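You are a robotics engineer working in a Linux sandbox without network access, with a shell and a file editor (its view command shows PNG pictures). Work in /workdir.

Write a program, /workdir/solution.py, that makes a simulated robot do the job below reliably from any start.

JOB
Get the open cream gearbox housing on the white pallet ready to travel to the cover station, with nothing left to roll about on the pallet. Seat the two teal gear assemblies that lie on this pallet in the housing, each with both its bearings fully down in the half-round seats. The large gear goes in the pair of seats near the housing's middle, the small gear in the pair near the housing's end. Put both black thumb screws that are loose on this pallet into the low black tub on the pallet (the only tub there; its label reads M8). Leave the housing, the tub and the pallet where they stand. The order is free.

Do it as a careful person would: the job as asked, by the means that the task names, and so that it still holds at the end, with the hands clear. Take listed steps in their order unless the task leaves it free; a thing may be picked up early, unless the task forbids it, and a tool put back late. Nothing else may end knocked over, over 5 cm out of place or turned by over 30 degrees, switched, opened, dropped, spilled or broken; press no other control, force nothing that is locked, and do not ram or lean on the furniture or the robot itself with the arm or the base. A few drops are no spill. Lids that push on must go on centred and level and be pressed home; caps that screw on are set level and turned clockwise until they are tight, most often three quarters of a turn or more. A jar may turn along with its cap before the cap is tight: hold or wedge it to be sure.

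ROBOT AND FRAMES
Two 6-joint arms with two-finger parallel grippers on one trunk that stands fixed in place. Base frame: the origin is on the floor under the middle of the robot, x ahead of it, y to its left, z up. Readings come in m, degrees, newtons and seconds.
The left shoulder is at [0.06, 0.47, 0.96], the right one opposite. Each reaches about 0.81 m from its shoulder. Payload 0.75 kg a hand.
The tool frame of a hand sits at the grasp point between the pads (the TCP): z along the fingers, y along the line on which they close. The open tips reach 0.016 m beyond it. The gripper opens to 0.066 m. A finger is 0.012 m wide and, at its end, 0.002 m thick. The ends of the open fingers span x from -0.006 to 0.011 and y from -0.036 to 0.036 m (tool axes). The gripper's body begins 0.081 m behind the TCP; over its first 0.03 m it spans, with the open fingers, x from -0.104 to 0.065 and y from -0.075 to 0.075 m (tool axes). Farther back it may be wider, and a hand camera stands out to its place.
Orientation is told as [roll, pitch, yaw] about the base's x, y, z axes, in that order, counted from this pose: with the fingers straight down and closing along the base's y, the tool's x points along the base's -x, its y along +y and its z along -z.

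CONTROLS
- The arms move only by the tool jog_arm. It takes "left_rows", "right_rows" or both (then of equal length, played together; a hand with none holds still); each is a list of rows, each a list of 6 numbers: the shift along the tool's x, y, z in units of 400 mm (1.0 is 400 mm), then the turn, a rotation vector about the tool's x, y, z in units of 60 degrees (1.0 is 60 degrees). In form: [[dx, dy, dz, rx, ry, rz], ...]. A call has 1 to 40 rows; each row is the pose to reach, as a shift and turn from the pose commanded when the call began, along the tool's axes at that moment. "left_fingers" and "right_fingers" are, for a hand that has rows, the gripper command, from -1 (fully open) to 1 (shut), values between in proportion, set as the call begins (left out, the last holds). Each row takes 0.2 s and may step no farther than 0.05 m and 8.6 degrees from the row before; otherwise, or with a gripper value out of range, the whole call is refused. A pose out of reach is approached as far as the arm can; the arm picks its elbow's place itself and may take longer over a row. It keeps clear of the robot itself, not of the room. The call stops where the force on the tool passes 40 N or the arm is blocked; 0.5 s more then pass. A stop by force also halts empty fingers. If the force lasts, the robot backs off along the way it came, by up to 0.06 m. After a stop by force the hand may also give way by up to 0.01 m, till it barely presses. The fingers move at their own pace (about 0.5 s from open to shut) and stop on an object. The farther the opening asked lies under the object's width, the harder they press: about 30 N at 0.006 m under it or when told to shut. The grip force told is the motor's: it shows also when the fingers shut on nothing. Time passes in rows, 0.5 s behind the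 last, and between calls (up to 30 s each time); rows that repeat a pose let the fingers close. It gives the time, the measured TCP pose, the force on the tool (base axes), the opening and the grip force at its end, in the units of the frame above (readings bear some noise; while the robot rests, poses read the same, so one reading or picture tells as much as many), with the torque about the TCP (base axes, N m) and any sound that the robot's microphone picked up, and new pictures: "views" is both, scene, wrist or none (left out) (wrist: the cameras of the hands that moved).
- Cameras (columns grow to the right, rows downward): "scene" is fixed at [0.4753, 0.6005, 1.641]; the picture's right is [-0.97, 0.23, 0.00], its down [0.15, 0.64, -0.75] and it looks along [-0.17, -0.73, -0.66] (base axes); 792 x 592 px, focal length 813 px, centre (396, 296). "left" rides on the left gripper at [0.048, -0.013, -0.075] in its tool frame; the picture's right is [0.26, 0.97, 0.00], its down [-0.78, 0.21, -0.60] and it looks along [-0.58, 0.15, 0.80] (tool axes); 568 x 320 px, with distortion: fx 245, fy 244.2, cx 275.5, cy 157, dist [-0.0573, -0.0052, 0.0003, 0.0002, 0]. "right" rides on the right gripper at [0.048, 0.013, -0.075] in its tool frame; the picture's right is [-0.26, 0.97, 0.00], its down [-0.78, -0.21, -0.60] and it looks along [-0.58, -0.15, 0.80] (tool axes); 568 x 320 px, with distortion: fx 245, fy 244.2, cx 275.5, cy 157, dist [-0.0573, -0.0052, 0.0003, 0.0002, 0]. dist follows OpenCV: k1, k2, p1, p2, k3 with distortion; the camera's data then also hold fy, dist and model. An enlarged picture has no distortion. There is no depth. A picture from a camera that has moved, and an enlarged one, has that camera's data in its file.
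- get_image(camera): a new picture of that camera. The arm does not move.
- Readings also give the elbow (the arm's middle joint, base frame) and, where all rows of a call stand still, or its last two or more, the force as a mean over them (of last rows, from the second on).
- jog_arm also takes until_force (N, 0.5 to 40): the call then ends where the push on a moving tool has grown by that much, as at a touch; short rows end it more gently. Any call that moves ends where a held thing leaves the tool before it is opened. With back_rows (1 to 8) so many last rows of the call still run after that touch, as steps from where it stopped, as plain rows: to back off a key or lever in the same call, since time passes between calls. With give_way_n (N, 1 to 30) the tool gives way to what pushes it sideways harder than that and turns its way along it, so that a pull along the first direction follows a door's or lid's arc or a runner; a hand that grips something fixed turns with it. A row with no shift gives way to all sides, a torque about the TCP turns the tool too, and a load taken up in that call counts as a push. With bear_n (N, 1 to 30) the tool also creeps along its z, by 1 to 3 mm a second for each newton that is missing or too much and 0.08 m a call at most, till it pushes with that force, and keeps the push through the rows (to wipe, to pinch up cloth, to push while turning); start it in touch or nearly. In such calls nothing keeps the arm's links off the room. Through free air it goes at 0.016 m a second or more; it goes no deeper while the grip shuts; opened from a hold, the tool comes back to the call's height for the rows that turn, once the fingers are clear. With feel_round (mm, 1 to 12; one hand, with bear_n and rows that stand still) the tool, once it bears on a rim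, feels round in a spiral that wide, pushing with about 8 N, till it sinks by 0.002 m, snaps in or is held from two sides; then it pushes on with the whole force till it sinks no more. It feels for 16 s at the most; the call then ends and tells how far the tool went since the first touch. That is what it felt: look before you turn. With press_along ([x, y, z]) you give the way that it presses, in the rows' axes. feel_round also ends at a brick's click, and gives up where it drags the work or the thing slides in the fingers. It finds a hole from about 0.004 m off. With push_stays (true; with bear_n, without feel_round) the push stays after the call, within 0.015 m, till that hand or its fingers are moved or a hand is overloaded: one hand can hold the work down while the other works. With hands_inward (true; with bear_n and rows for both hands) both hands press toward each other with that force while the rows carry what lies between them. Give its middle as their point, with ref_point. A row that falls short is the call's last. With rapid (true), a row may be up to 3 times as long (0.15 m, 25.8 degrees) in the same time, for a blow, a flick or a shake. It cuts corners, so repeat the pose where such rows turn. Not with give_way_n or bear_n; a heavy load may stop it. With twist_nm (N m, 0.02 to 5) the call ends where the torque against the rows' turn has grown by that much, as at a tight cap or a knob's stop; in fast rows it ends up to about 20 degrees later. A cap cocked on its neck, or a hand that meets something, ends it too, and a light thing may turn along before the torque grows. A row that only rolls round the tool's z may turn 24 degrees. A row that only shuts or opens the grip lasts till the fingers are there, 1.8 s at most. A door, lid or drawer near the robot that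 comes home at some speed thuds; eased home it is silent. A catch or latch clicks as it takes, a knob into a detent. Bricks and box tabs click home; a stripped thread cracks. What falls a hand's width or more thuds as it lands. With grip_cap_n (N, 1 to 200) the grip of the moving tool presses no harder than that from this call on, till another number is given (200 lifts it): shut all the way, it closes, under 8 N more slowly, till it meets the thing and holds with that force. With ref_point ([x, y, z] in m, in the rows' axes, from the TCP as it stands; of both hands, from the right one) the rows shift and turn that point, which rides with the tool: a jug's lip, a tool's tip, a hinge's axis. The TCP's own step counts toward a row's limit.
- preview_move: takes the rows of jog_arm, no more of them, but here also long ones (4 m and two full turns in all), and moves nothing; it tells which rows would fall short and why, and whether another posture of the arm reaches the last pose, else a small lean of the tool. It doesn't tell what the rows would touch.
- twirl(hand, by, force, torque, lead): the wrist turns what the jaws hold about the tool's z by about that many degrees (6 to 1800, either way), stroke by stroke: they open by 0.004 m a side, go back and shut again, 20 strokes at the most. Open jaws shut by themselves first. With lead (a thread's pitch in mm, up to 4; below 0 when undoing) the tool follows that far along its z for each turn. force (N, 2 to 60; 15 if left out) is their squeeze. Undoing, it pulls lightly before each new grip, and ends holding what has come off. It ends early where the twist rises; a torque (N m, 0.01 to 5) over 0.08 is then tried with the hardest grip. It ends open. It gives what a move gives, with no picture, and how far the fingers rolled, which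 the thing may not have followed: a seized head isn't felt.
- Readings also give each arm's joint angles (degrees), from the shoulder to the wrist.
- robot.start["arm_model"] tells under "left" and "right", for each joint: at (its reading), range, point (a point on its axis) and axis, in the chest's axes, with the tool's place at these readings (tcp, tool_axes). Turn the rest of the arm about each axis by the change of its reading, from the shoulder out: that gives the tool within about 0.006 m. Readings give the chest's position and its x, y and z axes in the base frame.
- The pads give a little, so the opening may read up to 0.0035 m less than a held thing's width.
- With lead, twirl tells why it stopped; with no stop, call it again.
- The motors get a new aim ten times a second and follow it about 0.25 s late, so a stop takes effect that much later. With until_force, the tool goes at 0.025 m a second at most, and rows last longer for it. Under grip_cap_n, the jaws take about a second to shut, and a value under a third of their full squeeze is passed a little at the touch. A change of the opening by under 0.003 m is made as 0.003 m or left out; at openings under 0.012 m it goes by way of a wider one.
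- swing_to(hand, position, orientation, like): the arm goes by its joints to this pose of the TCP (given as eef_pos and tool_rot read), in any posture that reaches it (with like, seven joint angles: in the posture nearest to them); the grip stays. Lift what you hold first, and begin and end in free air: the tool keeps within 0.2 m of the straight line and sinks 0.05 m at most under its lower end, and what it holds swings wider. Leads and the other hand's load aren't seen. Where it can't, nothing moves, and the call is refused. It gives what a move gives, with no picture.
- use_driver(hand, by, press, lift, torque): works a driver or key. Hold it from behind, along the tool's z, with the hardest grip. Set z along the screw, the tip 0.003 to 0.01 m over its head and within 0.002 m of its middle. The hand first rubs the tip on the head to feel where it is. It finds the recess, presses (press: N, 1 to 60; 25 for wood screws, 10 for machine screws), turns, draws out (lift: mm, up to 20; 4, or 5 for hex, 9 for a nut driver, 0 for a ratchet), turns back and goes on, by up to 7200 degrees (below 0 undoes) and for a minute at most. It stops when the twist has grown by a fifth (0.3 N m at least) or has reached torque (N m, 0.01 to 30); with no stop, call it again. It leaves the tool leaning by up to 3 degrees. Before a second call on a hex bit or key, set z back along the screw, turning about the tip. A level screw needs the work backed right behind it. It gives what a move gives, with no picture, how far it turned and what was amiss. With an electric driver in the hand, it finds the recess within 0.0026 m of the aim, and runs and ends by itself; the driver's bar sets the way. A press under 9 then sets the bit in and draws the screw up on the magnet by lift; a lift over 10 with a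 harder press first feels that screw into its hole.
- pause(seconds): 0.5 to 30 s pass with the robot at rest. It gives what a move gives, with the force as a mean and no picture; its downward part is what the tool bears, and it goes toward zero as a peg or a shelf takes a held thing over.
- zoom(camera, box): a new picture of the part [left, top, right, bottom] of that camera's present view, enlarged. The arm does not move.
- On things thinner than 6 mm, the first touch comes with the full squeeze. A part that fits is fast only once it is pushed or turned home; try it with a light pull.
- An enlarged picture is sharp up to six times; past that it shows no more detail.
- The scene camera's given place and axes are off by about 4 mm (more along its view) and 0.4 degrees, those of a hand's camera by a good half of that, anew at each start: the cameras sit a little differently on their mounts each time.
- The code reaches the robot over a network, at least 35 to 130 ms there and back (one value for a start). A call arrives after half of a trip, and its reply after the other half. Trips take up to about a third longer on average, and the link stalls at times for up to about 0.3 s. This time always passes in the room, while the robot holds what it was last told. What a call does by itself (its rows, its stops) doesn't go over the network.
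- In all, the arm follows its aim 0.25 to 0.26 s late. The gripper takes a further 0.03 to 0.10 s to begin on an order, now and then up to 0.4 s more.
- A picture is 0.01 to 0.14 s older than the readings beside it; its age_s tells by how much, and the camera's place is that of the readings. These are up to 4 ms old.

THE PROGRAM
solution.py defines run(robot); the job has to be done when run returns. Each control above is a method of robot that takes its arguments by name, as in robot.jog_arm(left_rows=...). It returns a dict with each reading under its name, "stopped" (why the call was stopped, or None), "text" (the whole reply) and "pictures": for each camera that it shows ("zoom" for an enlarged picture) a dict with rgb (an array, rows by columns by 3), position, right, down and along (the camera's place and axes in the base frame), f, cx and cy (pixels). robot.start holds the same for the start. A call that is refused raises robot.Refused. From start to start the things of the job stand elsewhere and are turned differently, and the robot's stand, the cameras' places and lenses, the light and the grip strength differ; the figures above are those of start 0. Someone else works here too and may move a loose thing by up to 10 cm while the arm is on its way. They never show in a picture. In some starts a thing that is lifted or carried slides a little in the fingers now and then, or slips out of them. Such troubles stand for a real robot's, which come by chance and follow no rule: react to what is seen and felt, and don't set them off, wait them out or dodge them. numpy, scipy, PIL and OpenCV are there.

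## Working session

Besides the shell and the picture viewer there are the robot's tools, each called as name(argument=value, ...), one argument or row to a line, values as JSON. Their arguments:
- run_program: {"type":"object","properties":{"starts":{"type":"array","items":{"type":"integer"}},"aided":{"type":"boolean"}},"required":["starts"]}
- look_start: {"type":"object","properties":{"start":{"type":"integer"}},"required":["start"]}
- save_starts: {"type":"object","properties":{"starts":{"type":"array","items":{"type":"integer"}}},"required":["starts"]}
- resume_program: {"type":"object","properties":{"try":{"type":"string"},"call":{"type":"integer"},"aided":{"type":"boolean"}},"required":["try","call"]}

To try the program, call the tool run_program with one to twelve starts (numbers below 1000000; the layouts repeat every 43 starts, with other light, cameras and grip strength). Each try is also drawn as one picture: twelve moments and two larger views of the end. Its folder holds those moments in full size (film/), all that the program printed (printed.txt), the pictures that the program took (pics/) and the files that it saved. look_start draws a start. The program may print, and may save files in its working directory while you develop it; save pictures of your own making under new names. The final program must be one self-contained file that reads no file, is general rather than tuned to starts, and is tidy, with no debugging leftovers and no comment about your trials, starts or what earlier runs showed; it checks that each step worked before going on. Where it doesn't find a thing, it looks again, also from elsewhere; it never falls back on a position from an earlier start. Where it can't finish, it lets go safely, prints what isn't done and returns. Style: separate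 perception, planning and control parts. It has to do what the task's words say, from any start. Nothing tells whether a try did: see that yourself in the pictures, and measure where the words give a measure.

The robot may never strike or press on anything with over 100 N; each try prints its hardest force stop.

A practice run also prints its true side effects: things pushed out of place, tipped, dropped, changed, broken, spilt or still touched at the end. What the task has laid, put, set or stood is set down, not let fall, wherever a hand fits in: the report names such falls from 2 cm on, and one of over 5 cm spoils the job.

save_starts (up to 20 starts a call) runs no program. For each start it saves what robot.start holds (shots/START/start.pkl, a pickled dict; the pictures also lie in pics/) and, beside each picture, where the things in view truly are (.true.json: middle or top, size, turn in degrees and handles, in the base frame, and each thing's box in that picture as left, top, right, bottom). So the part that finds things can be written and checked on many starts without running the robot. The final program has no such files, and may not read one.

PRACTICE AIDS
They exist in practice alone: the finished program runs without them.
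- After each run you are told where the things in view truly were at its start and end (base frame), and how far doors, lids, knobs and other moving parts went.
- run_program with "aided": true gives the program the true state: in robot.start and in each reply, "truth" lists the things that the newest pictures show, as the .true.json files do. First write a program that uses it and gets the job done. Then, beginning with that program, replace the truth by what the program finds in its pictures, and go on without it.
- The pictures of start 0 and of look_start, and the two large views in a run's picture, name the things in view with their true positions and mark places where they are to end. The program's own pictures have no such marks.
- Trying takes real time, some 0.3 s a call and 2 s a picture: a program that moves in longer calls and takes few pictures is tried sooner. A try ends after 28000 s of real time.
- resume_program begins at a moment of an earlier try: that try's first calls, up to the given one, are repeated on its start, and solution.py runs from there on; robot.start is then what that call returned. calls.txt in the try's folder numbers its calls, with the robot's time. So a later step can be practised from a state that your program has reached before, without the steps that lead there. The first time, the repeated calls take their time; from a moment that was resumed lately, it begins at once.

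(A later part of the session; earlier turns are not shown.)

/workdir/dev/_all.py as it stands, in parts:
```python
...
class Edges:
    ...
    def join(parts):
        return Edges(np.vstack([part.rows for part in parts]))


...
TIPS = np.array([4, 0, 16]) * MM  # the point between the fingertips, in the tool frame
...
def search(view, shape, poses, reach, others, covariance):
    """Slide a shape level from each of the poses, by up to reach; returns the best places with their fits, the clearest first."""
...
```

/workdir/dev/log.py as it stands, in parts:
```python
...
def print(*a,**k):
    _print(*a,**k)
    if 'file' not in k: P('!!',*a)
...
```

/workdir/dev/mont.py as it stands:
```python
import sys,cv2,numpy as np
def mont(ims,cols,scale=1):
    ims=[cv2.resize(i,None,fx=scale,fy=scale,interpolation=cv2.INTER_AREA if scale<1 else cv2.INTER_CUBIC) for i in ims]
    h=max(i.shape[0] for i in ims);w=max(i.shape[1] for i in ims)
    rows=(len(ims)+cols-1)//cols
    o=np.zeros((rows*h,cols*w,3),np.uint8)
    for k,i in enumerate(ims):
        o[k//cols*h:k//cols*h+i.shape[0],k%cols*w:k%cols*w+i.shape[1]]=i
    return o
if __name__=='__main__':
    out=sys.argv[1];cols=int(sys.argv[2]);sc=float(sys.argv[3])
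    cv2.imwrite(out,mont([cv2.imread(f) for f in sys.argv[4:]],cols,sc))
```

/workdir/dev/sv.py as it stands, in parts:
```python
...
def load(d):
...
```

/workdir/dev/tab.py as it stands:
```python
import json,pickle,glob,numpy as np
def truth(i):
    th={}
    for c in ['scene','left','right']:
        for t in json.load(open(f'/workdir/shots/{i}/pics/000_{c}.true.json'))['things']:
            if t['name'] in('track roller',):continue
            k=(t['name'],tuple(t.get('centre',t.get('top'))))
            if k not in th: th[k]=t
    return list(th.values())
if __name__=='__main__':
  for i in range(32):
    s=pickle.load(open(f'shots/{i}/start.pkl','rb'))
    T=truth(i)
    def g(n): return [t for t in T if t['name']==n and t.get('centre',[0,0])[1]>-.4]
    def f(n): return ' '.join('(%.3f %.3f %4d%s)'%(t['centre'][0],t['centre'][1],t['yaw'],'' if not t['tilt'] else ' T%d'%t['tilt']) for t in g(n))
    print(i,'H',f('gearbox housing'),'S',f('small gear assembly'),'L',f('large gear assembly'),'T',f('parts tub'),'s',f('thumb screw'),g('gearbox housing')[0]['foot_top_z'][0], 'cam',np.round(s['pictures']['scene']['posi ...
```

run_program(
  starts=[54,96,97,131,174,132],
)

```text
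start 54: the program ran to its end; ended at 396 s after 175 calls; force stops 0; side effects: none; picture: runs/029_start54/film.png
truly, at the start (base frame, m): small gear assembly middle [0.423, 0.128, 0.944], turned 180.0 degrees; near housing's input seat top [0.426, -0.004, 0.974], turned 9.0 degrees; large gear assembly middle [0.573, 0.103, 0.966], turned 180.0 degrees; near housing's output seat top [0.436, -0.069, 0.974], turned 9.0 degrees; thumb screw middle [0.318, 0.017, 0.937], turned -7.0 degrees; parts tub middle [0.589, -0.087, 0.946], turned 93.0 degrees; thumb screw middle [0.291, -0.072, 0.937], turned -79.0 degrees; input shaft middle [0.427, 0.128, 0.944], turned to -0.0 degrees (shut 0.0, open 360.0); gearbox housing middle [0.434, -0.055, 0.959], turned 9.0 degrees; track roller middle [0.31, -0.164, 0.88], turned to 0.0 degrees (shut 0.0, open 360.0); track roller middle [0.31, 0.154, 0.88], turned to 0.0 degrees (shut 0.0, open 360.0); track roller middle [0.31, -0.21, 0.88], turned to 0.0 degrees (shut 0.0, open 360.0); track roller middle [0.31, 0.2, 0.88], turned to 0.0 degrees (shut 0.0, open 360.0); track roller middle [0.31, -0.255, 0.88], turned to 0.0 degrees (shut 0.0, open 360.0); track roller middle [0.31, 0.245, 0.88], turned to 0.0 degrees (shut 0.0, open 360.0); track roller middle [0.31, -0.301, 0.88], turned to 0.0 degrees (shut 0.0, open 360.0)
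truly, at the end (base frame, m): small gear assembly middle [0.427, -0.003, 0.998], turned 9.0 degrees; near housing's input seat top [0.426, -0.004, 0.974], turned 9.0 degrees; large gear assembly middle [0.437, -0.068, 0.998], turned 9.0 degrees; thumb screw middle [0.613, -0.071, 0.931], turned -1.0 degrees; parts tub middle [0.589, -0.087, 0.946], turned 93.0 degrees; thumb screw middle [0.567, -0.098, 0.931], turned 39.0 degrees; gearbox cover middle [0.414, -0.718, 1.029], turned -180.0 degrees; track roller middle [0.31, -0.574, 0.88], turned to -0.0 degrees (shut 0.0, open 360.0); track roller middle [0.31, -0.528, 0.88], turned to 0.0 degrees (shut 0.0, open 360.0); track roller middle [0.31, -0.483, 0.88], turned to 0.0 degrees (shut 0.0, open 360.0); gearbox housing middle [0.414, -0.718, 0.959], turned 180.0 degrees; track roller middle [0.31, -0.437, 0.88], turned to 0.0 degrees (shut 0.0, open 360.0); track roller middle [0.31, -0.392, 0.88], turned to 0.0 degrees (shut 0.0, open 360.0); track roller middle [0.31, -0.346, 0.88], turned to 0.0 degrees (shut 0.0, open 360.0); workpiece pallet middle [0.473, -0.728, 0.907], turned 180.0 degrees; track roller middle [0.31, -0.301, 0.88], turned to 0.0 degrees (shut 0.0, open 360.0)
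truly, parts that move: input shaft turns from 0 (shut) to 360 (open) degrees: -0 at the start, -14 to -0 on the way, -14 at the end; track roller turns from 0 (shut) to 360 (open) degrees: 0 at the start, 0 to 0 on the way, 0 at the end; track roller turns from 0 (shut) to 360 (open) degrees: 0 at the start, 0 to 3 on the way, 1.1 at the end; track roller turns from 0 (shut) to 360 (open) degrees: 0 at the start, 0 to 0 on the way, 0 at the end; track roller turns from 0 (shut) to 360 (open) degrees: 0 at the start, 0 to 0 on the way, 0 at the end; track roller turns from 0 (shut) to 360 (open) degrees: 0 at the start, 0 to 0 on the way, 0 at the end; track roller turns from 0 (shut) to 360 (open) degrees: 0 at the start, 0 to 0 on the way, 0 at the end; track roller turns from 0 (shut) to 360 (open) degrees: 0 at the start, 0 to 0 on the way, 0 at the end
Setback: the thumb screw is not where it was.
Both gears are seated, and both screws are in the tub.

start 96: the program ran to its end; ended at 373 s after 185 calls; force stops 0; side effects: none; picture: runs/029_start96/film.png
truly, at the start (base frame, m): small gear assembly middle [0.423, 0.128, 0.944], turned 180.0 degrees; near housing's input seat top [0.396, -0.04, 0.974], turned 1.0 degrees; large gear assembly middle [0.573, 0.103, 0.966], turned 180.0 degrees; near housing's output seat top [0.397, -0.106, 0.974], turned 1.0 degrees; thumb screw middle [0.328, 0.12, 0.937], turned -98.0 degrees; parts tub middle [0.577, -0.087, 0.946], turned 36.0 degrees; thumb screw middle [0.301, -0.049, 0.937], turned 28.0 degrees; gearbox housing middle [0.397, -0.093, 0.959], turned 1.0 degrees; input shaft middle [0.427, 0.128, 0.944], turned to -0.0 degrees (shut 0.0, open 360.0); track roller middle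 [0.31, 0.154, 0.88], turned to 0.0 degrees (shut 0.0, open 360.0); track roller middle [0.31, 0.2, 0.88], turned to 0.0 degrees (shut 0.0, open 360.0); track roller middle [0.31, -0.21, 0.88], turned to 0.0 degrees (shut 0.0, open 360.0); track roller middle [0.31, 0.245, 0.88], turned to 0.0 degrees (shut 0.0, open 360.0); track roller middle [0.31, -0.255, 0.88], turned to 0.0 degrees (shut 0.0, open 360.0); workpiece pallet middle [0.473, -0.007, 0.907], turned 180.0 degrees; track roller middle [0.31, -0.301, 0.88], turned to 0.0 degrees (shut 0.0, open 360.0)
truly, at the end (base frame, m): small gear assembly middle [0.393, -0.045, 0.998], turned 1.0 degrees; near housing's input seat top [0.394, -0.045, 0.974], turned 1.0 degrees; large gear assembly middle [0.397, -0.111, 0.998], turned 1.0 degrees; near housing's output seat top [0.395, -0.111, 0.974], turned 1.0 degrees; thumb screw middle [0.568, -0.147, 0.931], turned 143.0 degrees; parts tub middle [0.577, -0.094, 0.946], turned 37.0 degrees; thumb screw middle [0.563, -0.1, 0.933], turned 160.0 degrees; gearbox cover middle [0.414, -0.718, 1.029], turned -180.0 degrees; track roller middle [0.31, -0.574, 0.88], turned to -0.0 degrees (shut 0.0, open 360.0); track roller middle [0.31, -0.528, 0.88], turned to 0.0 degrees (shut 0.0, open 360.0); gearbox housing middle [0.414, -0.718, 0.959], turned 180.0 degrees; track roller middle [0.31, -0.483, 0.88], turned to 0.0 degrees (shut 0.0, open 360.0); track roller middle [0.31, -0.437, 0.88], turned to 0.0 degrees (shut 0.0, open 360.0); track roller middle [0.31, -0.392, 0.88], turned to 0.0 degrees (shut 0.0, open 360.0); workpiece pallet middle [0.473, -0.728, 0.907], turned 180.0 degrees; track roller middle [0.31, -0.346, 0.88], turned to 0.0 degrees (shut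 0.0, open 360.0)
truly, parts that move: input shaft turns from 0 (shut) to 360 (open) degrees: -0 at the start, -37.8 to 0.7 on the way, -37.7 at the end; track roller turns from 0 (shut) to 360 (open) degrees: 0 at the start, -40.3 to 0 on the way, -15.4 at the end; track roller turns from 0 (shut) to 360 (open) degrees: 0 at the start, 0 to 0 on the way, 0 at the end; track roller turns from 0 (shut) to 360 (open) degrees: 0 at the start, 0 to 0 on the way, 0 at the end; track roller turns from 0 (shut) to 360 (open) degrees: 0 at the start, 0 to 0 on the way, 0 at the end; track roller turns from 0 (shut) to 360 (open) degrees: 0 at the start, 0 to 0 on the way, 0 at the end; track roller turns from 0 (shut) to 360 (open) degrees: 0 at the start, 0 to 0 on the way, 0 at the end; track roller turns from 0 (shut) to 360 (open) degrees: 0 at the start, 0 to 0 on the way, 0 at the end
Both gears are seated, and both screws are in the tub.

start 97: the program ran to its end; ended at 459 s after 191 calls; force stops 0; side effects: none; picture: runs/029_start97/film.png
truly, at the start (base frame, m): small gear assembly middle [0.423, 0.127, 0.944], turned 180.0 degrees; near housing's input seat top [0.426, -0.004, 0.974], turned 9.0 degrees; large gear assembly middle [0.573, 0.102, 0.966], turned 180.0 degrees; near housing's output seat top [0.436, -0.069, 0.974], turned 9.0 degrees; thumb screw middle [0.318, 0.017, 0.937], turned -7.0 degrees; parts tub middle [0.589, -0.087, 0.946], turned 93.0 degrees; thumb screw middle [0.291, -0.072, 0.937], turned -79.0 degrees; gearbox housing middle [0.434, -0.056, 0.959], turned 9.0 degrees; input shaft middle [0.427, 0.127, 0.944], turned to -0.0 degrees (shut 0.0, open 360.0); track roller middle [0.31, 0.154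, 0.88], turned to 0.0 degrees (shut 0.0, open 360.0); track roller middle [0.31, 0.199, 0.88], turned to 0.0 degrees (shut 0.0, open 360.0); track roller middle [0.31, -0.21, 0.88], turned to 0.0 degrees (shut 0.0, open 360.0); track roller middle [0.31, 0.245, 0.88], turned to 0.0 degrees (shut 0.0, open 360.0); workpiece pallet middle [0.473, -0.008, 0.907], turned 180.0 degrees; track roller middle [0.31, -0.256, 0.88], turned to 0.0 degrees (shut 0.0, open 360.0); track roller middle [0.31, -0.301, 0.88], turned to 0.0 degrees (shut 0.0, open 360.0)
truly, at the end (base frame, m): small gear assembly middle [0.426, -0.005, 0.998], turned 9.0 degrees; near housing's input seat top [0.427, -0.005, 0.974], turned 9.0 degrees; large gear assembly middle [0.436, -0.07, 0.998], turned 9.0 degrees; near housing's output seat top [0.437, -0.07, 0.974], turned 9.0 degrees; thumb screw middle [0.627, -0.103, 0.933], turned 1.0 degrees; parts tub middle [0.588, -0.089, 0.946], turned 93.0 degrees; thumb screw middle [0.606, -0.088, 0.933], turned -13.0 degrees; gearbox cover middle [0.414, -0.719, 1.029], turned 180.0 degrees; track roller middle [0.31, -0.574, 0.88], turned to -0.0 degrees (shut 0.0, open 360.0); track roller middle [0.31, -0.529, 0.88], turned to 0.0 degrees (shut 0.0, open 360.0); gearbox housing middle [0.414, -0.719, 0.959], turned 180.0 degrees; track roller middle [0.31, -0.483, 0.88], turned to 0.0 degrees (shut 0.0, open 360.0); track roller middle [0.31, -0.438, 0.88], turned to 0.0 degrees (shut 0.0, open 360.0); track roller middle [0.31, -0.392, 0.88], turned to 0.0 degrees (shut 0.0, open 360.0); workpiece pallet middle [0.473, -0.728, 0.907], turned 180.0 degrees; track roller middle [0.31, -0.347, 0.88], turned to 0.0 degrees (shut 0.0, open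 360.0)
truly, parts that move: input shaft turns from 0 (shut) to 360 (open) degrees: -0 at the start, -7.9 to 0.9 on the way, -7.8 at the end; track roller turns from 0 (shut) to 360 (open) degrees: 0 at the start, -7.2 to 0.3 on the way, -2.5 at the end; track roller turns from 0 (shut) to 360 (open) degrees: 0 at the start, 0 to 0 on the way, 0 at the end; track roller turns from 0 (shut) to 360 (open) degrees: 0 at the start, 0 to 0 on the way, 0 at the end; track roller turns from 0 (shut) to 360 (open) degrees: 0 at the start, 0 to 0 on the way, 0 at the end; track roller turns from 0 (shut) to 360 (open) degrees: 0 at the start, 0 to 0 on the way, 0 at the end; track roller turns from 0 (shut) to 360 (open) degrees: 0 at the start, 0 to 0 on the way, 0 at the end; track roller turns from 0 (shut) to 360 (open) degrees: 0 at the start, 0 to 0 on the way, 0 at the end
Both gears are seated, and both screws are in the tub.

start 131: the program ran to its end; ended at 504 s after 243 calls; force stops 0; side effects: thumb screw was let fall 3 cm into its place; picture: runs/029_start131/film.png
truly, at the start (base frame, m): small gear assembly middle [0.523, 0.127, 0.944], turned 180.0 degrees; near housing's input seat top [0.495, -0.093, 0.974], turned 180.0 degrees; large gear assembly middle [0.673, 0.102, 0.966], turned 180.0 degrees; near housing's output seat top [0.495, -0.027, 0.974], turned 180.0 degrees; thumb screw middle [0.427, 0.107, 0.937], turned 134.0 degrees; parts tub middle [0.677, -0.064, 0.946], turned 100.0 degrees; thumb screw middle [0.392, -0.149, 0.937], turned 13.0 degrees; gearbox housing middle [0.495, -0.041, 0.959], turned 180.0 degrees; track roller middle [0.41, 0.154, 0.88], turned to 0.0 degrees (shut 0.0, open 360.0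); track roller middle [0.41, -0.165, 0.88], turned to 0.0 degrees (shut 0.0, open 360.0); track roller middle [0.41, 0.199, 0.88], turned to 0.0 degrees (shut 0.0, open 360.0); track roller middle [0.41, -0.21, 0.88], turned to 0.0 degrees (shut 0.0, open 360.0); input shaft middle [0.527, 0.127, 0.944], turned to -0.0 degrees (shut 0.0, open 360.0); track roller middle [0.41, 0.245, 0.88], turned to 0.0 degrees (shut 0.0, open 360.0); track roller middle [0.41, -0.256, 0.88], turned to 0.0 degrees (shut 0.0, open 360.0); track roller middle [0.41, -0.301, 0.88], turned to 0.0 degrees (shut 0.0, open 360.0)
truly, at the end (base frame, m): small gear assembly middle [0.492, -0.089, 0.998], turned 179.0 degrees; near housing's input seat top [0.49, -0.089, 0.974], turned 179.0 degrees; large gear assembly middle [0.492, -0.023, 0.998], turned 179.0 degrees; near housing's output seat top [0.491, -0.023, 0.974], turned 179.0 degrees; thumb screw middle [0.675, -0.016, 0.941], turned 145.0 degrees; parts tub middle [0.677, -0.062, 0.946], turned 100.0 degrees; thumb screw middle [0.651, -0.118, 0.931], turned -17.0 degrees; track roller middle [0.41, -0.574, 0.88], turned to -0.0 degrees (shut 0.0, open 360.0); track roller middle [0.41, -0.529, 0.88], turned to 0.0 degrees (shut 0.0, open 360.0); track roller middle [0.41, -0.483, 0.88], turned to 0.0 degrees (shut 0.0, open 360.0); gearbox cover middle [0.514, -0.719, 1.029], turned 180.0 degrees; track roller middle [0.41, -0.438, 0.88], turned to 0.0 degrees (shut 0.0, open 360.0); gearbox housing middle [0.514, -0.719, 0.959], turned 180.0 degrees; track roller middle [0.41, -0.392, 0.88], turned to 0.0 degrees (shut 0.0, open 360.0); track roller middle [0.41, -0.347, 0.88], turned to 0.0 degrees (shut 0.0, open 360.0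); track roller middle [0.41, -0.301, 0.88], turned to 0.0 degrees (shut 0.0, open 360.0)
truly, parts that move: track roller turns from 0 (shut) to 360 (open) degrees: 0 at the start, -7.2 to 9.9 on the way, 9.9 at the end; track roller turns from 0 (shut) to 360 (open) degrees: 0 at the start, 0 to 0 on the way, 0 at the end; track roller turns from 0 (shut) to 360 (open) degrees: 0 at the start, 0 to 0 on the way, 0 at the end; track roller turns from 0 (shut) to 360 (open) degrees: 0 at the start, 0 to 0 on the way, 0 at the end; input shaft turns from 0 (shut) to 360 (open) degrees: -0 at the start, -26.1 to 78.2 on the way, 78.2 at the end; track roller turns from 0 (shut) to 360 (open) degrees: 0 at the start, 0 to 0 on the way, 0 at the end; track roller turns from 0 (shut) to 360 (open) degrees: 0 at the start, 0 to 0 on the way, 0 at the end; track roller turns from 0 (shut) to 360 (open) degrees: 0 at the start, 0 to 0 on the way, 0 at the end
Setback: the large gear would not go down.
Setback: the large gear has slipped out of the fingers.
Both gears are seated, and both screws are in the tub.

start 174: the program ran to its end; ended at 357 s after 165 calls; force stops 1, the hardest at 40 N; side effects: thumb screw was let fall 4 cm into its place; picture: runs/029_start174/film.png
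truly, at the start (base frame, m): small gear assembly middle [0.523, 0.128, 0.944], turned 180.0 degrees; near housing's input seat top [0.495, -0.093, 0.974], turned 180.0 degrees; large gear assembly middle [0.673, 0.103, 0.966], turned 180.0 degrees; near housing's output seat top [0.495, -0.027, 0.974], turned 180.0 degrees; thumb screw middle [0.427, 0.107, 0.937], turned 134.0 degrees; parts tub middle [0.677, -0.064, 0.946], turned 100.0 degrees; thumb screw middle [0.392, -0.149, 0.937], turned 13.0 degrees; gearbox housing middle [0.495, -0.04, 0.959], turned 180.0 degrees; track roller middle [0.41, 0.154, 0.88], turned to 0.0 degrees (shut 0.0, open 360.0); track roller middle [0.41, -0.164, 0.88], turned to 0.0 degrees (shut 0.0, open 360.0); track roller middle [0.41, 0.2, 0.88], turned to 0.0 degrees (shut 0.0, open 360.0); track roller middle [0.41, -0.21, 0.88], turned to 0.0 degrees (shut 0.0, open 360.0); input shaft middle [0.527, 0.128, 0.944], turned to -0.0 degrees (shut 0.0, open 360.0); track roller middle [0.41, 0.245, 0.88], turned to 0.0 degrees (shut 0.0, open 360.0); track roller middle [0.41, -0.255, 0.88], turned to 0.0 degrees (shut 0.0, open 360.0); track roller middle [0.41, -0.301, 0.88], turned to 0.0 degrees (shut 0.0, open 360.0)
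truly, at the end (base frame, m): small gear assembly middle [0.495, -0.095, 0.998], turned -180.0 degrees; near housing's input seat top [0.494, -0.095, 0.974], turned -180.0 degrees; large gear assembly middle [0.494, -0.029, 0.998], turned -180.0 degrees; near housing's output seat top [0.494, -0.029, 0.974], turned -180.0 degrees; thumb screw middle [0.698, -0.065, 0.931], turned 147.0 degrees; parts tub middle [0.677, -0.066, 0.946], turned 100.0 degrees; thumb screw middle [0.667, -0.102, 0.931], turned 105.0 degrees; track roller middle [0.41, -0.574, 0.88], turned to -0.0 degrees (shut 0.0, open 360.0); track roller middle [0.41, -0.528, 0.88], turned to 0.0 degrees (shut 0.0, open 360.0); track roller middle [0.41, -0.483, 0.88], turned to 0.0 degrees (shut 0.0, open 360.0); gearbox cover middle [0.514, -0.718, 1.029], turned -180.0 degrees; track roller middle [0.41, -0.437, 0.88], turned to 0.0 degrees (shut 0.0, open 360.0); gearbox housing middle [0.514, -0.718, 0.959], turned 180.0 degrees; track roller middle [0.41, -0.392, 0.88], turned to 0.0 degrees (shut 0.0, open 360.0); track roller middle [0.41, -0.346, 0.88], turned to 0.0 degrees (shut 0.0, open 360.0); track roller middle [0.41, -0.301, 0.88], turned to 0.0 degrees (shut 0.0, open 360.0)
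truly, parts that move: track roller turns from 0 (shut) to 360 (open) degrees: 0 at the start, -10.7 to 0 on the way, -8.2 at the end; track roller turns from 0 (shut) to 360 (open) degrees: 0 at the start, 0 to 0 on the way, 0 at the end; track roller turns from 0 (shut) to 360 (open) degrees: 0 at the start, 0 to 0 on the way, 0 at the end; track roller turns from 0 (shut) to 360 (open) degrees: 0 at the start, 0 to 0 on the way, 0 at the end; input shaft turns from 0 (shut) to 360 (open) degrees: -0 at the start, -5.4 to 44.8 on the way, 44.8 at the end; track roller turns from 0 (shut) to 360 (open) degrees: 0 at the start, 0 to 0 on the way, 0 at the end; track roller turns from 0 (shut) to 360 (open) degrees: 0 at the start, 0 to 0 on the way, 0 at the end; track roller turns from 0 (shut) to 360 (open) degrees: 0 at the start, 0 to 0 on the way, 0 at the end
Both gears are seated, and both screws are in the tub.

start 132: the program ran to its end; ended at 349 s after 165 calls; force stops 0; side effects: none; picture: runs/029_start132/film.png
truly, at the start (base frame, m): small gear assembly middle [0.473, 0.177, 0.944], turned 180.0 degrees; near housing's input seat top [0.499, -0.068, 0.974], turned -177.0 degrees; large gear assembly middle [0.623, 0.152, 0.966], turned 180.0 degrees; near housing's output seat top [0.496, -0.002, 0.974], turned -177.0 degrees; thumb screw middle [0.353, 0.105, 0.937], turned -111.0 degrees; parts tub middle [0.642, -0.042, 0.946], turned -94.0 degrees; thumb screw middle [0.35, -0.074, 0.937], turned 162.0 degrees; track roller middle [0.36, -0.115, 0.88], turned to 0.0 degrees (shut 0.0, open 360.0); track roller middle [0.36, -0.16, 0.88], turned to 0.0 degrees (shut 0.0, open 360.0); track roller middle [0.36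, 0.204, 0.88], turned to 0.0 degrees (shut 0.0, open 360.0); input shaft middle [0.477, 0.177, 0.944], turned to -0.0 degrees (shut 0.0, open 360.0); gearbox housing middle [0.497, -0.016, 0.959], turned -177.0 degrees; track roller middle [0.36, -0.206, 0.88], turned to 0.0 degrees (shut 0.0, open 360.0); track roller middle [0.36, 0.249, 0.88], turned to 0.0 degrees (shut 0.0, open 360.0); track roller middle [0.36, -0.251, 0.88], turned to 0.0 degrees (shut 0.0, open 360.0); track roller middle [0.36, 0.295, 0.88], turned to 0.0 degrees (shut 0.0, open 360.0)
truly, at the end (base frame, m): small gear assembly middle [0.499, -0.069, 0.998], turned -176.0 degrees; near housing's input seat top [0.498, -0.069, 0.974], turned -176.0 degrees; large gear assembly middle [0.494, -0.003, 0.998], turned -176.0 degrees; near housing's output seat top [0.494, -0.003, 0.974], turned -176.0 degrees; thumb screw middle [0.652, -0.085, 0.941], turned 38.0 degrees; parts tub middle [0.644, -0.045, 0.946], turned -93.0 degrees; thumb screw middle [0.61, -0.001, 0.933], turned -30.0 degrees; gearbox cover middle [0.464, -0.669, 1.029], turned 180.0 degrees; track roller middle [0.36, -0.524, 0.88], turned to -0.0 degrees (shut 0.0, open 360.0); track roller middle [0.36, -0.479, 0.88], turned to 0.0 degrees (shut 0.0, open 360.0); gearbox housing middle [0.464, -0.669, 0.959], turned 180.0 degrees; track roller middle [0.36, -0.433, 0.88], turned to 0.0 degrees (shut 0.0, open 360.0); track roller middle [0.36, -0.388, 0.88], turned to 0.0 degrees (shut 0.0, open 360.0); track roller middle [0.36, -0.342, 0.88], turned to 0.0 degrees (shut 0.0, open 360.0); workpiece pallet middle [0.523, -0.678, 0.907], turned 180.0 degrees; track roller middle [0.36, -0.297, 0.88], turned to 0.0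 degrees (shut 0.0, open 360.0)
truly, parts that move: track roller turns from 0 (shut) to 360 (open) degrees: 0 at the start, 0 to 0 on the way, 0 at the end; track roller turns from 0 (shut) to 360 (open) degrees: 0 at the start, 0 to 0 on the way, 0 at the end; track roller turns from 0 (shut) to 360 (open) degrees: 0 at the start, -0.6 to 0 on the way, -0.6 at the end; input shaft turns from 0 (shut) to 360 (open) degrees: -0 at the start, -11.6 to 17.7 on the way, 17.7 at the end; track roller turns from 0 (shut) to 360 (open) degrees: 0 at the start, 0 to 0 on the way, 0 at the end; track roller turns from 0 (shut) to 360 (open) degrees: 0 at the start, 0 to 0 on the way, 0 at the end; track roller turns from 0 (shut) to 360 (open) degrees: 0 at the start, 0 to 0 on the way, 0 at the end; track roller turns from 0 (shut) to 360 (open) degrees: 0 at the start, 0 to 0 on the way, 0 at the end
Both gears are seated, and both screws are in the tub.
```

```bash
cd /workdir && awk '/== take large/{c++} c==1' runs/029_start131/log.txt | grep -v "^find" | sed 's/  off .*//' | cut -c1-175 | sed -n 12,100p; python dev/fall.py 029_start174 029 028 | sort -u | head -20
```

```text
  settled [-0.9 -0.5  1.8] (2.5, 2.5, 3)
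look 37 t288 *large 0.72/83 [-0.2  0.7 -0.5] | housi 0.96/75 [-0.1  0.   0. ] | tub 0.78/116 [ 0.1 -0.   0.3] | -small 0.62/29 [-0.2  0.  -0. ]
  mv  4 miss [-0.5  0.5  1. ] 0.2deg |F|14 sp29 gap 24.0
look 38 t290 *large 0.76/88 [-0.2 -0.2  0.1] | housi 0.99/146 [-0.4  0.2  0.5] | tub 0.75/117 [0.5 0.8 0.1] | small 0.79/83 [-0.4 -0.3 -0.2]
== put large gear left t290
  rest 0.9 [-61.2   3.5   0.  136.8] [491.3 -29.  998. ] sp43 [179.9 149.6  -2.1 189.2 109.7  -6. ]
  mv 11 miss [-1.4 -0.4  9.8] 1.3deg |F| 5 sp34 gap 24.0
look 39 t298 *large 0.70/92 [-0.9 -2.5 -2.6] | housi 0.83/184 [-0.  -1.2 -0.1] | tub 0.76/116 [-0.2 -1.1  0.4] | small 0.61/145 [ 0.3 -0.2 -0.3]
== set_down large gear left t298
  rest 0.7 [-55.3  -1.3   0.  137.6] [491.1 -29.  998. ] sp41 [ 37.7 117.   76.4  37.9 120.9  80.1]
  mv  8 miss [-0.5 -0.4 -0.6] 0.2deg |F|12 sp29 gap 24.0
look 40 t303 *large 0.62/84 [2.2 2.2 2.9] | housi 0.93/124 [-1.3 -0.5  0.1] | tub 0.88/64 [-0.3 -0.3 -0.1] | small 0.75/129 [ 0.3 -0.1 -0.1]
  rest 0.8 [-58.3   2.2   0.  134.7] [491.1 -28.9 998. ] sp42 [-0.9  5.8 43.6 -0.8  0.9 42.6]
  mv  3 miss [ 0.5  0.1 -2.1] 0.1deg |F| 5 sp37 gap 24.0
  settled [ 0.7  0.9 -1.6] (0.8, 2, 3)
  mv 20 miss [ 0.1 -0.8  2. ] 0.2deg |F| 5 sp42 gap 24.0
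look 41 t310 *large 0.62/75 [-1.3  1.3 -0.3] | housi 0.86/137 [-1.3 -0.1  0. ] | tub 0.85/47 [ 0.4  0.5 -0.1] | small 0.71/162 [-1.1  0.1 -0.2]
  bearings large [-0.9 -0.4 13.7 -0.8  2.2 11.1] True
  mv  2 miss [ 0.8 -0.3  4.9] 0.7deg |F|20 sp42 gap 24.0
  mv  1 miss [-0.2  0.9  0.1] 0.6deg |F|10 sp41 gap 24.0
  settled [-0.2  1.3  1.2] (2, 2, 2.5)
look 42 t314 *large 0.61/84 [-0.9  0.4  3. ] | housi 0.82/126 [0.6 0.3 0.1] | tub 0.86/37 [-0.2  0.4 -0.1] | small 0.78/182 [-0.5  1.3 -0.2]
  bearings large [-2.5 -1.1  4.1 -2.4  1.   5.5] False
  mv  5 miss [-0.7  0.3  4.4] 0.9deg |F|23 sp29 gap 24.0
look 43 t317 *large 0.61/72 [ 1.1 -0.2 -2.9] | housi 0.91/96 [0.1 0.4 0.1] | tub 0.90/56 [ 0.2 -0.7  0.3] | small 0.75/104 [-0.3  0.3 -0.3]
  rest 0.7 [-58.5   1.3   0.  136.7] [490.6 -27.2 998. ] sp44 [-2.2  0.4 42.  -2.2  1.3 40. ]
  mv  8 miss [ 1.1  0.  -3.3] 0.3deg |F|12 sp34 gap 24.0
look 44 t323 *large 0.80/78 [-1.2  0.4 -5.9] | housi 0.88/241 [ 0.2 -0.1 -0.3] | tub 0.85/117 [ 0.6 -0.2  0.7] | small 0.66/181 [-0.3  0.  -0.3]
  mv  8 miss [-1.4  0.  -9.5] 1.2deg |F|10 sp29 gap 24.0
look 45 t327 *large 0.67/60 [ 0.2  1.1 -3.8] | housi 0.90/128 [-0.2 -0.3 -0.1] | tub 0.93/52 [-0.1 -0.1  0.1] | small 0.71/150 [-0.5  0.1 -0.4]
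  rest 0.7 [-58.5  -0.2   0.  136.4] [490.6 -27.3 998. ] sp45 [-2.8  0.5 19.8 -2.6  1.7 24. ]
  mv  2 miss [ 0.3 -0.7  4.2] 0.5deg |F|13 sp32 gap 24.0
  mv  1 miss [-0.7 -0.4 -0.7] 0.5deg |F|14 sp33 gap 24.0
  settled [-0.7 -0.1  1.1] (0.8, 2, 3)
  mv 23 miss [-0.8  0.2 -2.7] 0.2deg |F|14 sp41 gap 24.0
look 46 t338 **large 0.59/50 [1.6 0.3 0.1] | housi 0.90/141 [-0.4 -0.5  0.1] | tub 0.84/47 [-0.1  1.  -0.2] | small 0.73/165 [ 0.1  0.7 -0.1]
  bearings large [-0.3  0.1  9.5 -0.3  0.5  6.4] True
  mv  1 miss [1.8 0.1 1.8] 0.4deg |F|13 sp44 gap 24.0
  settled [ 1.8 -0.1  1.8] (2, 2, 2.5)
look 47 t340 *large 0.57/57 [ 0.1 -0.2  3.6] | housi 0.87/143 [0.1 0.2 0.1] | tub 0.84/48 [-0.   0.3 -0.1] | small 0.76/175 [ 0.  -0.4  0.1]
  bearings large [ 1.3  1.2  5.6  1.3 -2.2  5.3] False
  mv  5 miss [ 0.8  0.5 -0.2] 0.3deg |F|15 sp32 gap 24.0
look 48 t343 *large 0.70/62 [-1.7  0.8  0.7] | housi 0.94/105 [-0.2  0.3  0.2] | tub 0.87/58 [ 0.3 -0.8  0.4] | small 0.69/103 [-0.1  0.1 -0. ]
  rest 0.6 [-58.4  -0.5   0.  135.7] [490.2 -27.1 998. ] sp47 [ 0.7  2.6 39.1  0.7  1.1 40.7]
  mv  7 miss [-0.6  0.7  2.9] 0.5deg |F|15 sp66 gap 24.0
look 49 t352 *large 0.89/79 [ 0.1 -0.6 -2.2] | housi 0.78/196 [0.3 0.6 0.3] | tub 0.81/128 [0.1 0.5 0.6] | small 0.74/181 [ 0.6 -0.  -1. ]
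  mv  7 miss [-0.5  0.2  2.5] 0.3deg |F|11 sp34 gap 24.0
look 50 t355 *large 0.66/61 [ 1.3 -0.2 -0.6] | housi 0.93/106 [-0.1 -0.3  0.7] | tub 0.85/56 [ 0.1 -0.8  0.3] | small 0.72/91 [-0.  -0.3 -0. ]
  rest 0.7 [-58.4   2.1   0.  134.8] [490.2 -26.9 998. ] sp41 [ 0.6  0.7 41.   0.6 -2.2 38.5]
  mv  2 miss [ 0.  -0.4 -2.2] 0.2deg |F|31 sp30 gap 24.0
  settled [ 0.  -0.4 -2.2] (0.8, 2, 3)
  mv 19 miss [ 0.5  0.6 -0.4] 0.1deg |F|23 sp35 gap 23.7
look 51 t362 *large 0.59/58 [ 1.3 -0.2  3.5] | housi 0.89/132 [-0.2 -0.1 -0. ] | tub 0.84/43 [-0.4  0.7 -0.2] | small 0.72/166 [-0.1  0.2 -0.3]
  bearings large [ 0.7  1.6 12.1  0.7 -1.7 15.4] True
  mv  2 miss [ 1.9 -2.4  6.7] 1.6deg |F|24 sp41 gap 23.7
  mv  2 miss [1.3 1.5 5.8] 0.4deg |F| 7 sp40 gap 23.7
  mv  1 miss [ 2.3 -0.4  6.3] 0.9deg |F|26 sp42 gap 23.7
  settled [ 2.3 -0.5  6.3] (2, 2, 2.5)
look 52 t366 -**large 0.57/50 [-3.1 -1.4 -5.6] | housi 0.84/142 [ 0.1 -0.1  0.1] | tub 0.87/46 [ 0.1  0.2 -0.1] | small 0.77/181 [ 0.2 -1.7 -0.2]
  mv  5 miss [-2.3 -0.  -2.6] 0.9deg |F|17 sp31 gap 23.7
look 53 t370 -**large 0.55/62 [ -6.  -18.2  -0.5] | housi 0.97/111 [-0.7  0.2 -0.2] | tub 0.90/53 [ 0.4 -0.8  0.3] | small 0.71/119 [-0.4  0.3 -0.2]
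  rest 0.8 [-58.2   3.5   0.  131.6] [490.  -28.3 998. ] sp40 [-0.7  4.2 35.7 -0.6  0.1 37.6]
  mv  7 miss [-1.   3.3 -2.1] 1.1deg |F|13 sp58 gap 23.7
look 54 t380 *large 0.79/69 [-2.6 -0.8 -7.1] | housi 0.85/232 [ 0.2  0.6 -0.2] | tub 0.89/112 [0.2 0.3 0.5] | small 0.69/173 [-0.1 -0.3 -0.4]
  mv  8 miss [-0.5  1.1 -3.9] 0.9deg |F|30 sp28 gap 23.7
look 55 t383 *large 0.60/54 [-0.   0.4  1.7] | housi 0.92/123 [-0.2 -0.1  0.4] | tub 0.94/50 [ 0.2 -0.5  0.3] | small 0.77/129 [-0.3 -0.2 -0.3]
  rest 0.7 [-58.4   1.9   0.  134.6] [489.9 -28.2 998. ] sp40 [-5.7 -0.3 32.3 -5.5  3.7 29.9]
  mv  3 miss [-2.6 -1.1  1.5] 0.7deg |F|13 sp27 gap 23.7
  mv  1 miss [-0.6  0.1 -1.8] 0.6deg |F|15 sp30 gap 23.7
  mv  1 miss [ 0.2 -0.9  0.1] 0.3deg |F|22 sp30 gap 23.7
  settled [ 0.2 -1.  -0.4] (0.8, 2, 3)
  mv 21 miss [-0.4 -0.6  3.1] 0.6deg |F|27 sp35 gap 23.7
look 56 t395 *large 0.67/54 [-0.4  3.5 -0.3] | housi 0.87/127 [0.  0.7 0.1] | tub 0.84/43 [ 0.1  1.1 -0.2] | small 0.70/165 [ 0.1 -1.1  0.3]
  bearings large [-2.2  2.9 12.4 -2.1  3.4 14.3] True
  mv  2 miss [-0.7 -3.4 11.9] 1.9deg |F|26 sp39 gap 23.7
  mv  2 miss [-0.5 -2.  11.4] 1.1deg |F| 5 sp41 gap 23.7
  mv  2 miss [-0.5 -0.4 11.7] 1.1deg |F|19 sp37 gap 23.7
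  settled [-0.5 -0.4 11.7] (2, 2, 2.5)
look 57 t399 *large 0.81/61 [-0.6  2.5 -4.6] | housi 0.85/116 [ 0.1  0.2 -0.1] | tub 0.96/51 [ 0.  -0.1  0. ] | small 0.71/156 [ 0.1  1.7 -0.1]
  bearings large [-1.6  0.4  7.1 -1.6  0.3  7.5] False
  mv  4 miss [ 4.4  5.7 -2. ] 1.3deg |F|25 sp25 gap 23.7
  mv  2 miss [-1.6 -0.7 -4.1] 1.1deg |F|15 sp26 gap 23.7
look 58 t404 *large 0.96/72 [-0.4 -0.8 -3.5] | housi 0.92/107 [-0.2  0.9  0.1] | tub 0.91/52 [0.6 0.1 0.3] | small 0.76/105 [ 0.1  2.2 -1. ]
  rest 0.7 [-61.4   1.2   0.  134.1] [490. -26. 998.] sp45 [-7.  -1.6 34.4 -7.  -0.6 33.8]
  mv  7 miss [ 2.6  3.3 -9.1] 0.6deg |F|11 sp65 gap 23.7
look 59 t414 *large 0.89/67 [ 0.3  0.  -0.1] | housi 0.85/210 [0.5 1.  0.3] | tub 0.81/123 [-0.1  0.5  0.4] | small 0.70/175 [-0.3  0.2 -0.5]
!! Setback: the large gear would not go down.
== put_back large gear left t414
== set_down large gear left t414
028_43 r c4.8 lean36 hold 22 z37+2 sp20 | r c4.2 lean42 hold 28 z37-1 sp29
028_44 r c3.6 lean42 hold 34 z38-0 sp37 | r c6.9 lean36 hold167 z28-1 sp21
028_47 r c2.6 lean30 hold 31 z36-3 sp30 | r c4.4 lean36 hold174 z21+1 sp24
028_50 r c2.1 lean24 hold 22 z37-2 sp45 | r c2.1 lean30 hold 29 z37-1 sp47
028_56 r c2.6 lean36 hold 33 z36+1 sp43 | r c3.4 lean36 hold 83 z17+5 sp30
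028_58 l c9.1 lean48 hold 21 z47-2 sp21 | l c12.0 lean54 hold179 z41-6 sp22
028_88 r c8.7 lean54 hold 43 z54-6 sp28 | r c11.2 lean54 hold 19 z55-4 sp28
028_89 r c12.3 lean48 hold 36 z60+2 sp24 | r c12.4 lean48 hold 19 z56-0 sp20
029_54 r c3.8 lean36 hold 25 z41+1 sp34 | r c5.0 lean36 hold 88 z36+1 sp37
029_96 r c2.9 lean30 hold 23 z33-1 sp33 | r c2.8 lean36 hold 35 z37+5 sp46
029_97 r c3.2 lean36 hold 20 z36-0 sp28 | r c3.0 lean36 hold 25 z37+2 sp40
29_131 r c9.0 lean54 hold 41 z55-2 sp26 | r c10.6 lean54 hold 19 z55-1 sp27
29_132 r c10.8 lean48 hold 37 z55-4 sp23 | r c11.4 lean48 hold 19 z52-2 sp24
29_174 r c9.1 lean54 hold 42 z55-4 sp28 | r c11.3 lean48 hold 18 z57-3 sp27
```

```bash
cd /workdir && awk '/== put_back large/{c++} c==1' runs/029_start131/log.txt | grep -v "^find" | sed 's/  off .*//' | cut -c1-175 | sed -n 1,32p; python dev/mont.py /tmp/m.png 3 0.7 runs/029_start131/v{38,40,42,47,53,58}.jpg; grep -E "^look.*\*large" runs/029_start174/log.txt | cut -c1-60
```

```text
== put_back large gear left t414
== set_down large gear left t414
  rest 1.1 [-60.  -30.6   0.  141.9] [674. 100. 966.] sp40 [-177.2  -43.9   90.9 -186.3   -4.    94.7]
  STOP row 11  the held thing left the tool;  spare 29
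!! Setback: the large gear has slipped out of the fingers.
  mv 34 miss [-0.2 -1.3 -1.2] 1.5deg |F| 4 sp189 gap 0.0
  confirm [-0.2  1.  -0.8  0.5  0.5  0. ] lag [-0.4  0.1 -0.6  0.3  0.1 -0.2] t427.3
scene 60 t427 housi 0.96/425 [-0.8  1.2 -0.1] | tub 0.88/168 [-0.1 -2.4 -0.1] | small 0.72/187 [-0.6  1.2 -0. ] missing []
  bearings small [ 1.6  0.1 -0.3  1.6  0.1 -0.6] True
== take large gear left t427
  mv 33 miss [-1.8 -1.4  0.3] 0.4deg |F|15 sp69 gap 0.0
look 61 t444 housi 0.96/355 [ 0.5 -1.1  0.4] | tub 0.83/92 [-0.1  0.4 -0.5] | small 0.68/140 [ 0.2 -0.2  0.3] | large 0.62/80 [ 0.7 -0.2  0.2]
  mv  6 miss [ 2.4  2.9 -1.5] 0.4deg |F|10 sp64 gap 46.2
look 62 t447 housi 0.96/150 [-0.1  0.2 -0.1] | tub 1.00/31 [ 0.3  0.3 -0.2] | large 0.78/278 [-0.2 -0.2  0.5]
  mv  7 miss [-1.  -1.4 -2.7] 0.3deg |F| 8 sp53 gap 46.2
look 63 t450 housi 1.00/93 [-0.1  0.3  0.2] | tub 1.00/28 [ 0.1  0.  -0. ] | large 0.77/227 [-0.4 -0.4 -0.2]
  mv  4 miss [-0.  -1.1 -5.8] 0.5deg |F|24 sp43 gap 46.2
  mv  1 miss [-1.1 -0.9  0.9] 0.5deg |F|12 sp43 gap 46.2
  settled [-1.5 -1.   0.7] (2, 2, 2.5)
look 64 t453 tub 1.00/32 [ 0.1 -0.2 -0.1] | large 0.83/200 [ 0.1 -0.1  0. ]
  settled [-1.6 -1.5  1.2] (2.5, 2.5, 3)
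look 65 t454 *large 0.79/174 [-1.2 -0.2 -0.1] | tub 1.00/32 [-0.1 -0.2 -0.1]
  mv  4 miss [ 4.2  4.3 -1.7] 1.0deg |F|14 sp33 gap 23.7
  mv  1 miss [ 0.4  0.3 -0. ] 0.6deg |F|13 sp33 gap 23.7
look 66 t458 *large 0.76/168 [ 0.2 -0.2 -0.2] | housi 0.99/151 [-0.1  0.3  0.4] | tub 0.84/46 [0.2 0.  0.6]
== put large gear left t458
  rest 1.1 [-52.5   1.4   0.  135.9] [489.1 -24.9 998. ] sp41 [163.4 176.   -4.3 168.7 143.8  -5.3]
  mv 14 miss [ 0.2 -0.3  3.4] 0.7deg |F|12 sp34 gap 23.7
look 67 t466 *large 0.69/146 [-0.2  1.7 -2.7] | housi 0.93/160 [ 0.3 -0.2  0.1] | tub 1.00/71 [0.2 0.2 0.4] | small 0.71/113 [-0.4 -0.4 -0.3]
== set_down large gear left t466
  rest 1.0 [-51.4   1.    0.  136.3] [489.2 -24.8 998. ] sp38 [ 6.4 52.8 71.3  6.4 53.5 71.1]
  mv  9 miss [ 0.9 -0.2  6.3] 0.5deg |F|22 sp27 gap 23.7
look 38 t303 *large 0.82/150 [ 3.9 -0.5 -0.1] | housi 0.90/5
look 39 t306 *large 0.82/145 [-0.3 -0.3 -0.4] | housi 0.95/1
look 40 t319 *large 0.81/140 [ 0.  -0.3 -0.8] | housi 0.84/1
look 41 t323 *large 0.80/139 [-0.1  0.5  1.1] | housi 0.94/1
look 42 t334 *large 0.76/134 [0.1 0.3 0.1] | housi 0.86/121 
look 43 t336 *large 0.70/123 [ 0.2 -0.  -0.4] | housi 0.79/9
```

View /tmp/m.png

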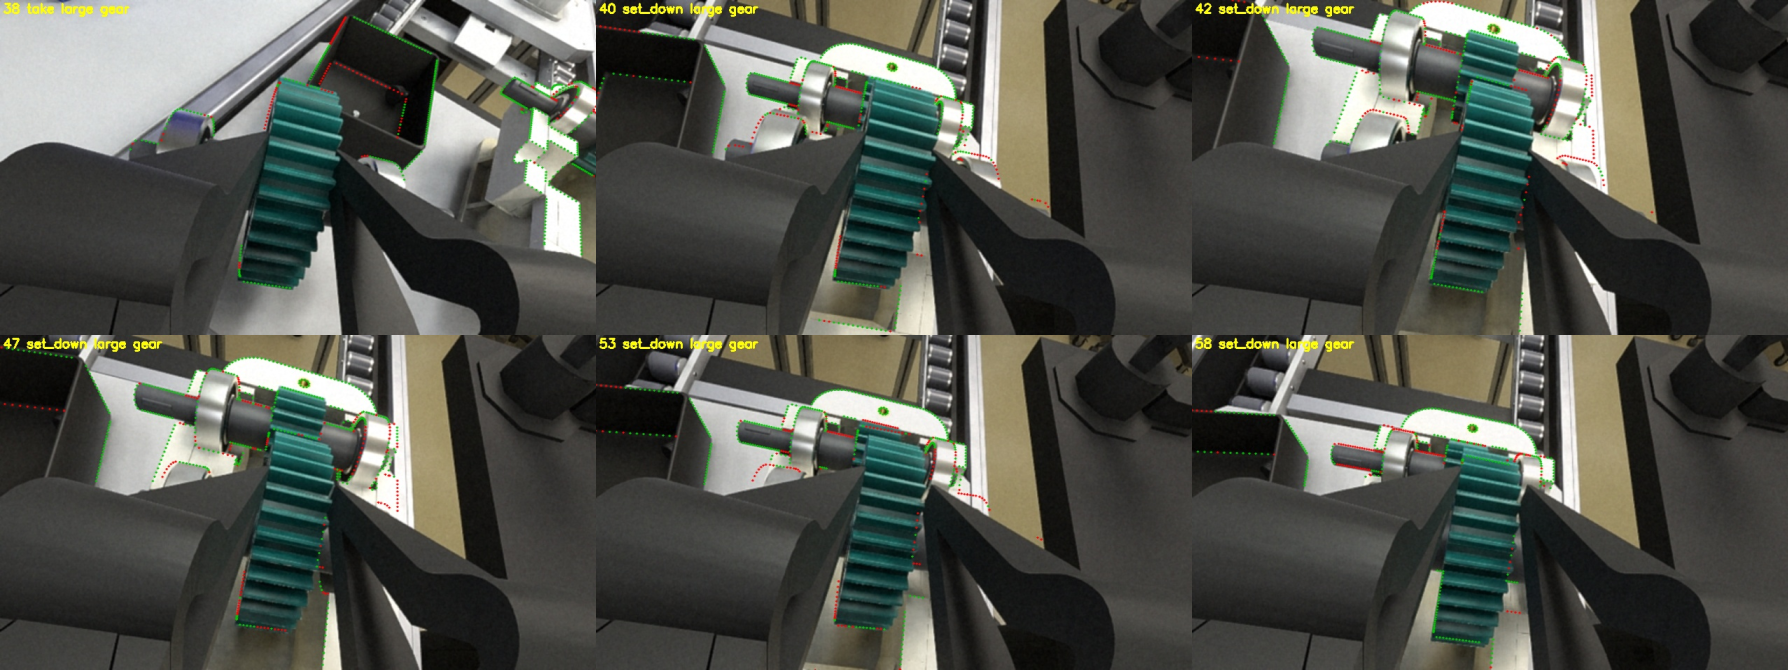

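```bash
cd /workdir && cat > dev/vis.py <<'E'
from v4 import *
import glob,re
rows=[]
for d in sorted(glob.glob('/workdir/runs/02[3-9]_*')):
    if '026_' in d: continue
    L=open(d+'/log.txt').read().split('\n'); REC,_=pickle.load(open(d+'/rec.pkl','rb')); R={r['n']:r for r in REC}
    cur=None
    for l in L:
        if l.startswith('== put ') and 'gear' in l: cur=[d[-12:],l.split()[2],[],[],0]; rows.append(cur)
        elif l.startswith(('== take','== put_back','scene')): cur=None
        elif cur and l.startswith('look'):
            m=re.search(r'\*(large|small) [\d.]+/(\d+)',l); r=R[int(l.split()[1])]
            if m and r['load']: cur[2].append(int(m.group(2))); cur[3].append((r['load'][1][:3,3]-TIPS)*1000)
        elif cur and '(0.8, 2, 3)' in l: cur[4]+=1
for name in('large','small'):
    print(name,'; '.join('x%.0f z%.0f n%d%s'%(r[3][0][0],r[3][0][2],np.median(r[2]),'!'*(r[4]-1)) for r in sorted((r for r in rows if r[1]==name and r[3]),key=lambda r:r[3][0][0])))
E
cd dev; python vis.py
```

```text
large x-30 z26 n62!!!; x-23 z27 n136; x-22 z19 n109; x-22 z20 n131; x-22 z20 n117; x-21 z21 n117; x-20 z17 n149; x-19 z21 n163; x-18 z18 n144; x-18 z16 n131; x-18 z18 n148!; x-18 z19 n155; x-17 z21 n134; x-17 z19 n135; x-17 z18 n158; x-17 z20 n151; x-16 z19 n161; x-16 z19 n114!; x-16 z18 n155; x-16 z19 n159; x-16 z21 n137; x-16 z18 n155; x-15 z16 n131!; x-15 z17 n124; x-15 z20 n157; x-15 z19 n149; x-15 z19 n137; x-15 z19 n145; x-15 z18 n152; x-15 z19 n148; x-14 z19 n151; x-14 z20 n155; x-14 z22 n136; x-13 z17 n139; x-13 z21 n130; x-13 z17 n163; x-10 z20 n154; x-9 z20 n169; x-9 z23 n190; x-8 z21 n158; x-7 z25 n188; x-7 z21 n149; x-6 z23 n178; x-5 z22 n144; x-2 z23 n186; x11 z25 n192; x17 z17 n208; x18 z19 n209
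small x-4 z19 n165; x-4 z19 n200; x-3 z17 n169; x-2 z19 n170; x-2 z16 n144; x-2 z17 n157!; x-1 z17 n169; x-1 z18 n195; x-1 z17 n157; x-1 z16 n177!; x-1 z17 n175; x-1 z17 n199; x-1 z17 n195; x-1 z16 n183; x-1 z17 n177; x-0 z18 n190; x-0 z17 n161; x-0 z16 n164; x-0 z16 n169; x-0 z17 n166; x-0 z15 n144; x0 z18 n189; x0 z17 n179; x0 z18 n165; x0 z19 n167; x0 z16 n161; x0 z17 n175; x0 z18 n177; x0 z16 n156; x0 z18 n189; x0 z14 n179; x0 z16 n205; x1 z16 n162; x1 z17 n147; x1 z17 n191; x1 z17 n176; x1 z18 n160; x1 z17 n190!; x1 z17 n164; x2 z17 n185; x2 z16 n196!; x2 z15 n166!!!; x4 z15 n171; x4 z17 n167; x4 z14 n174
```

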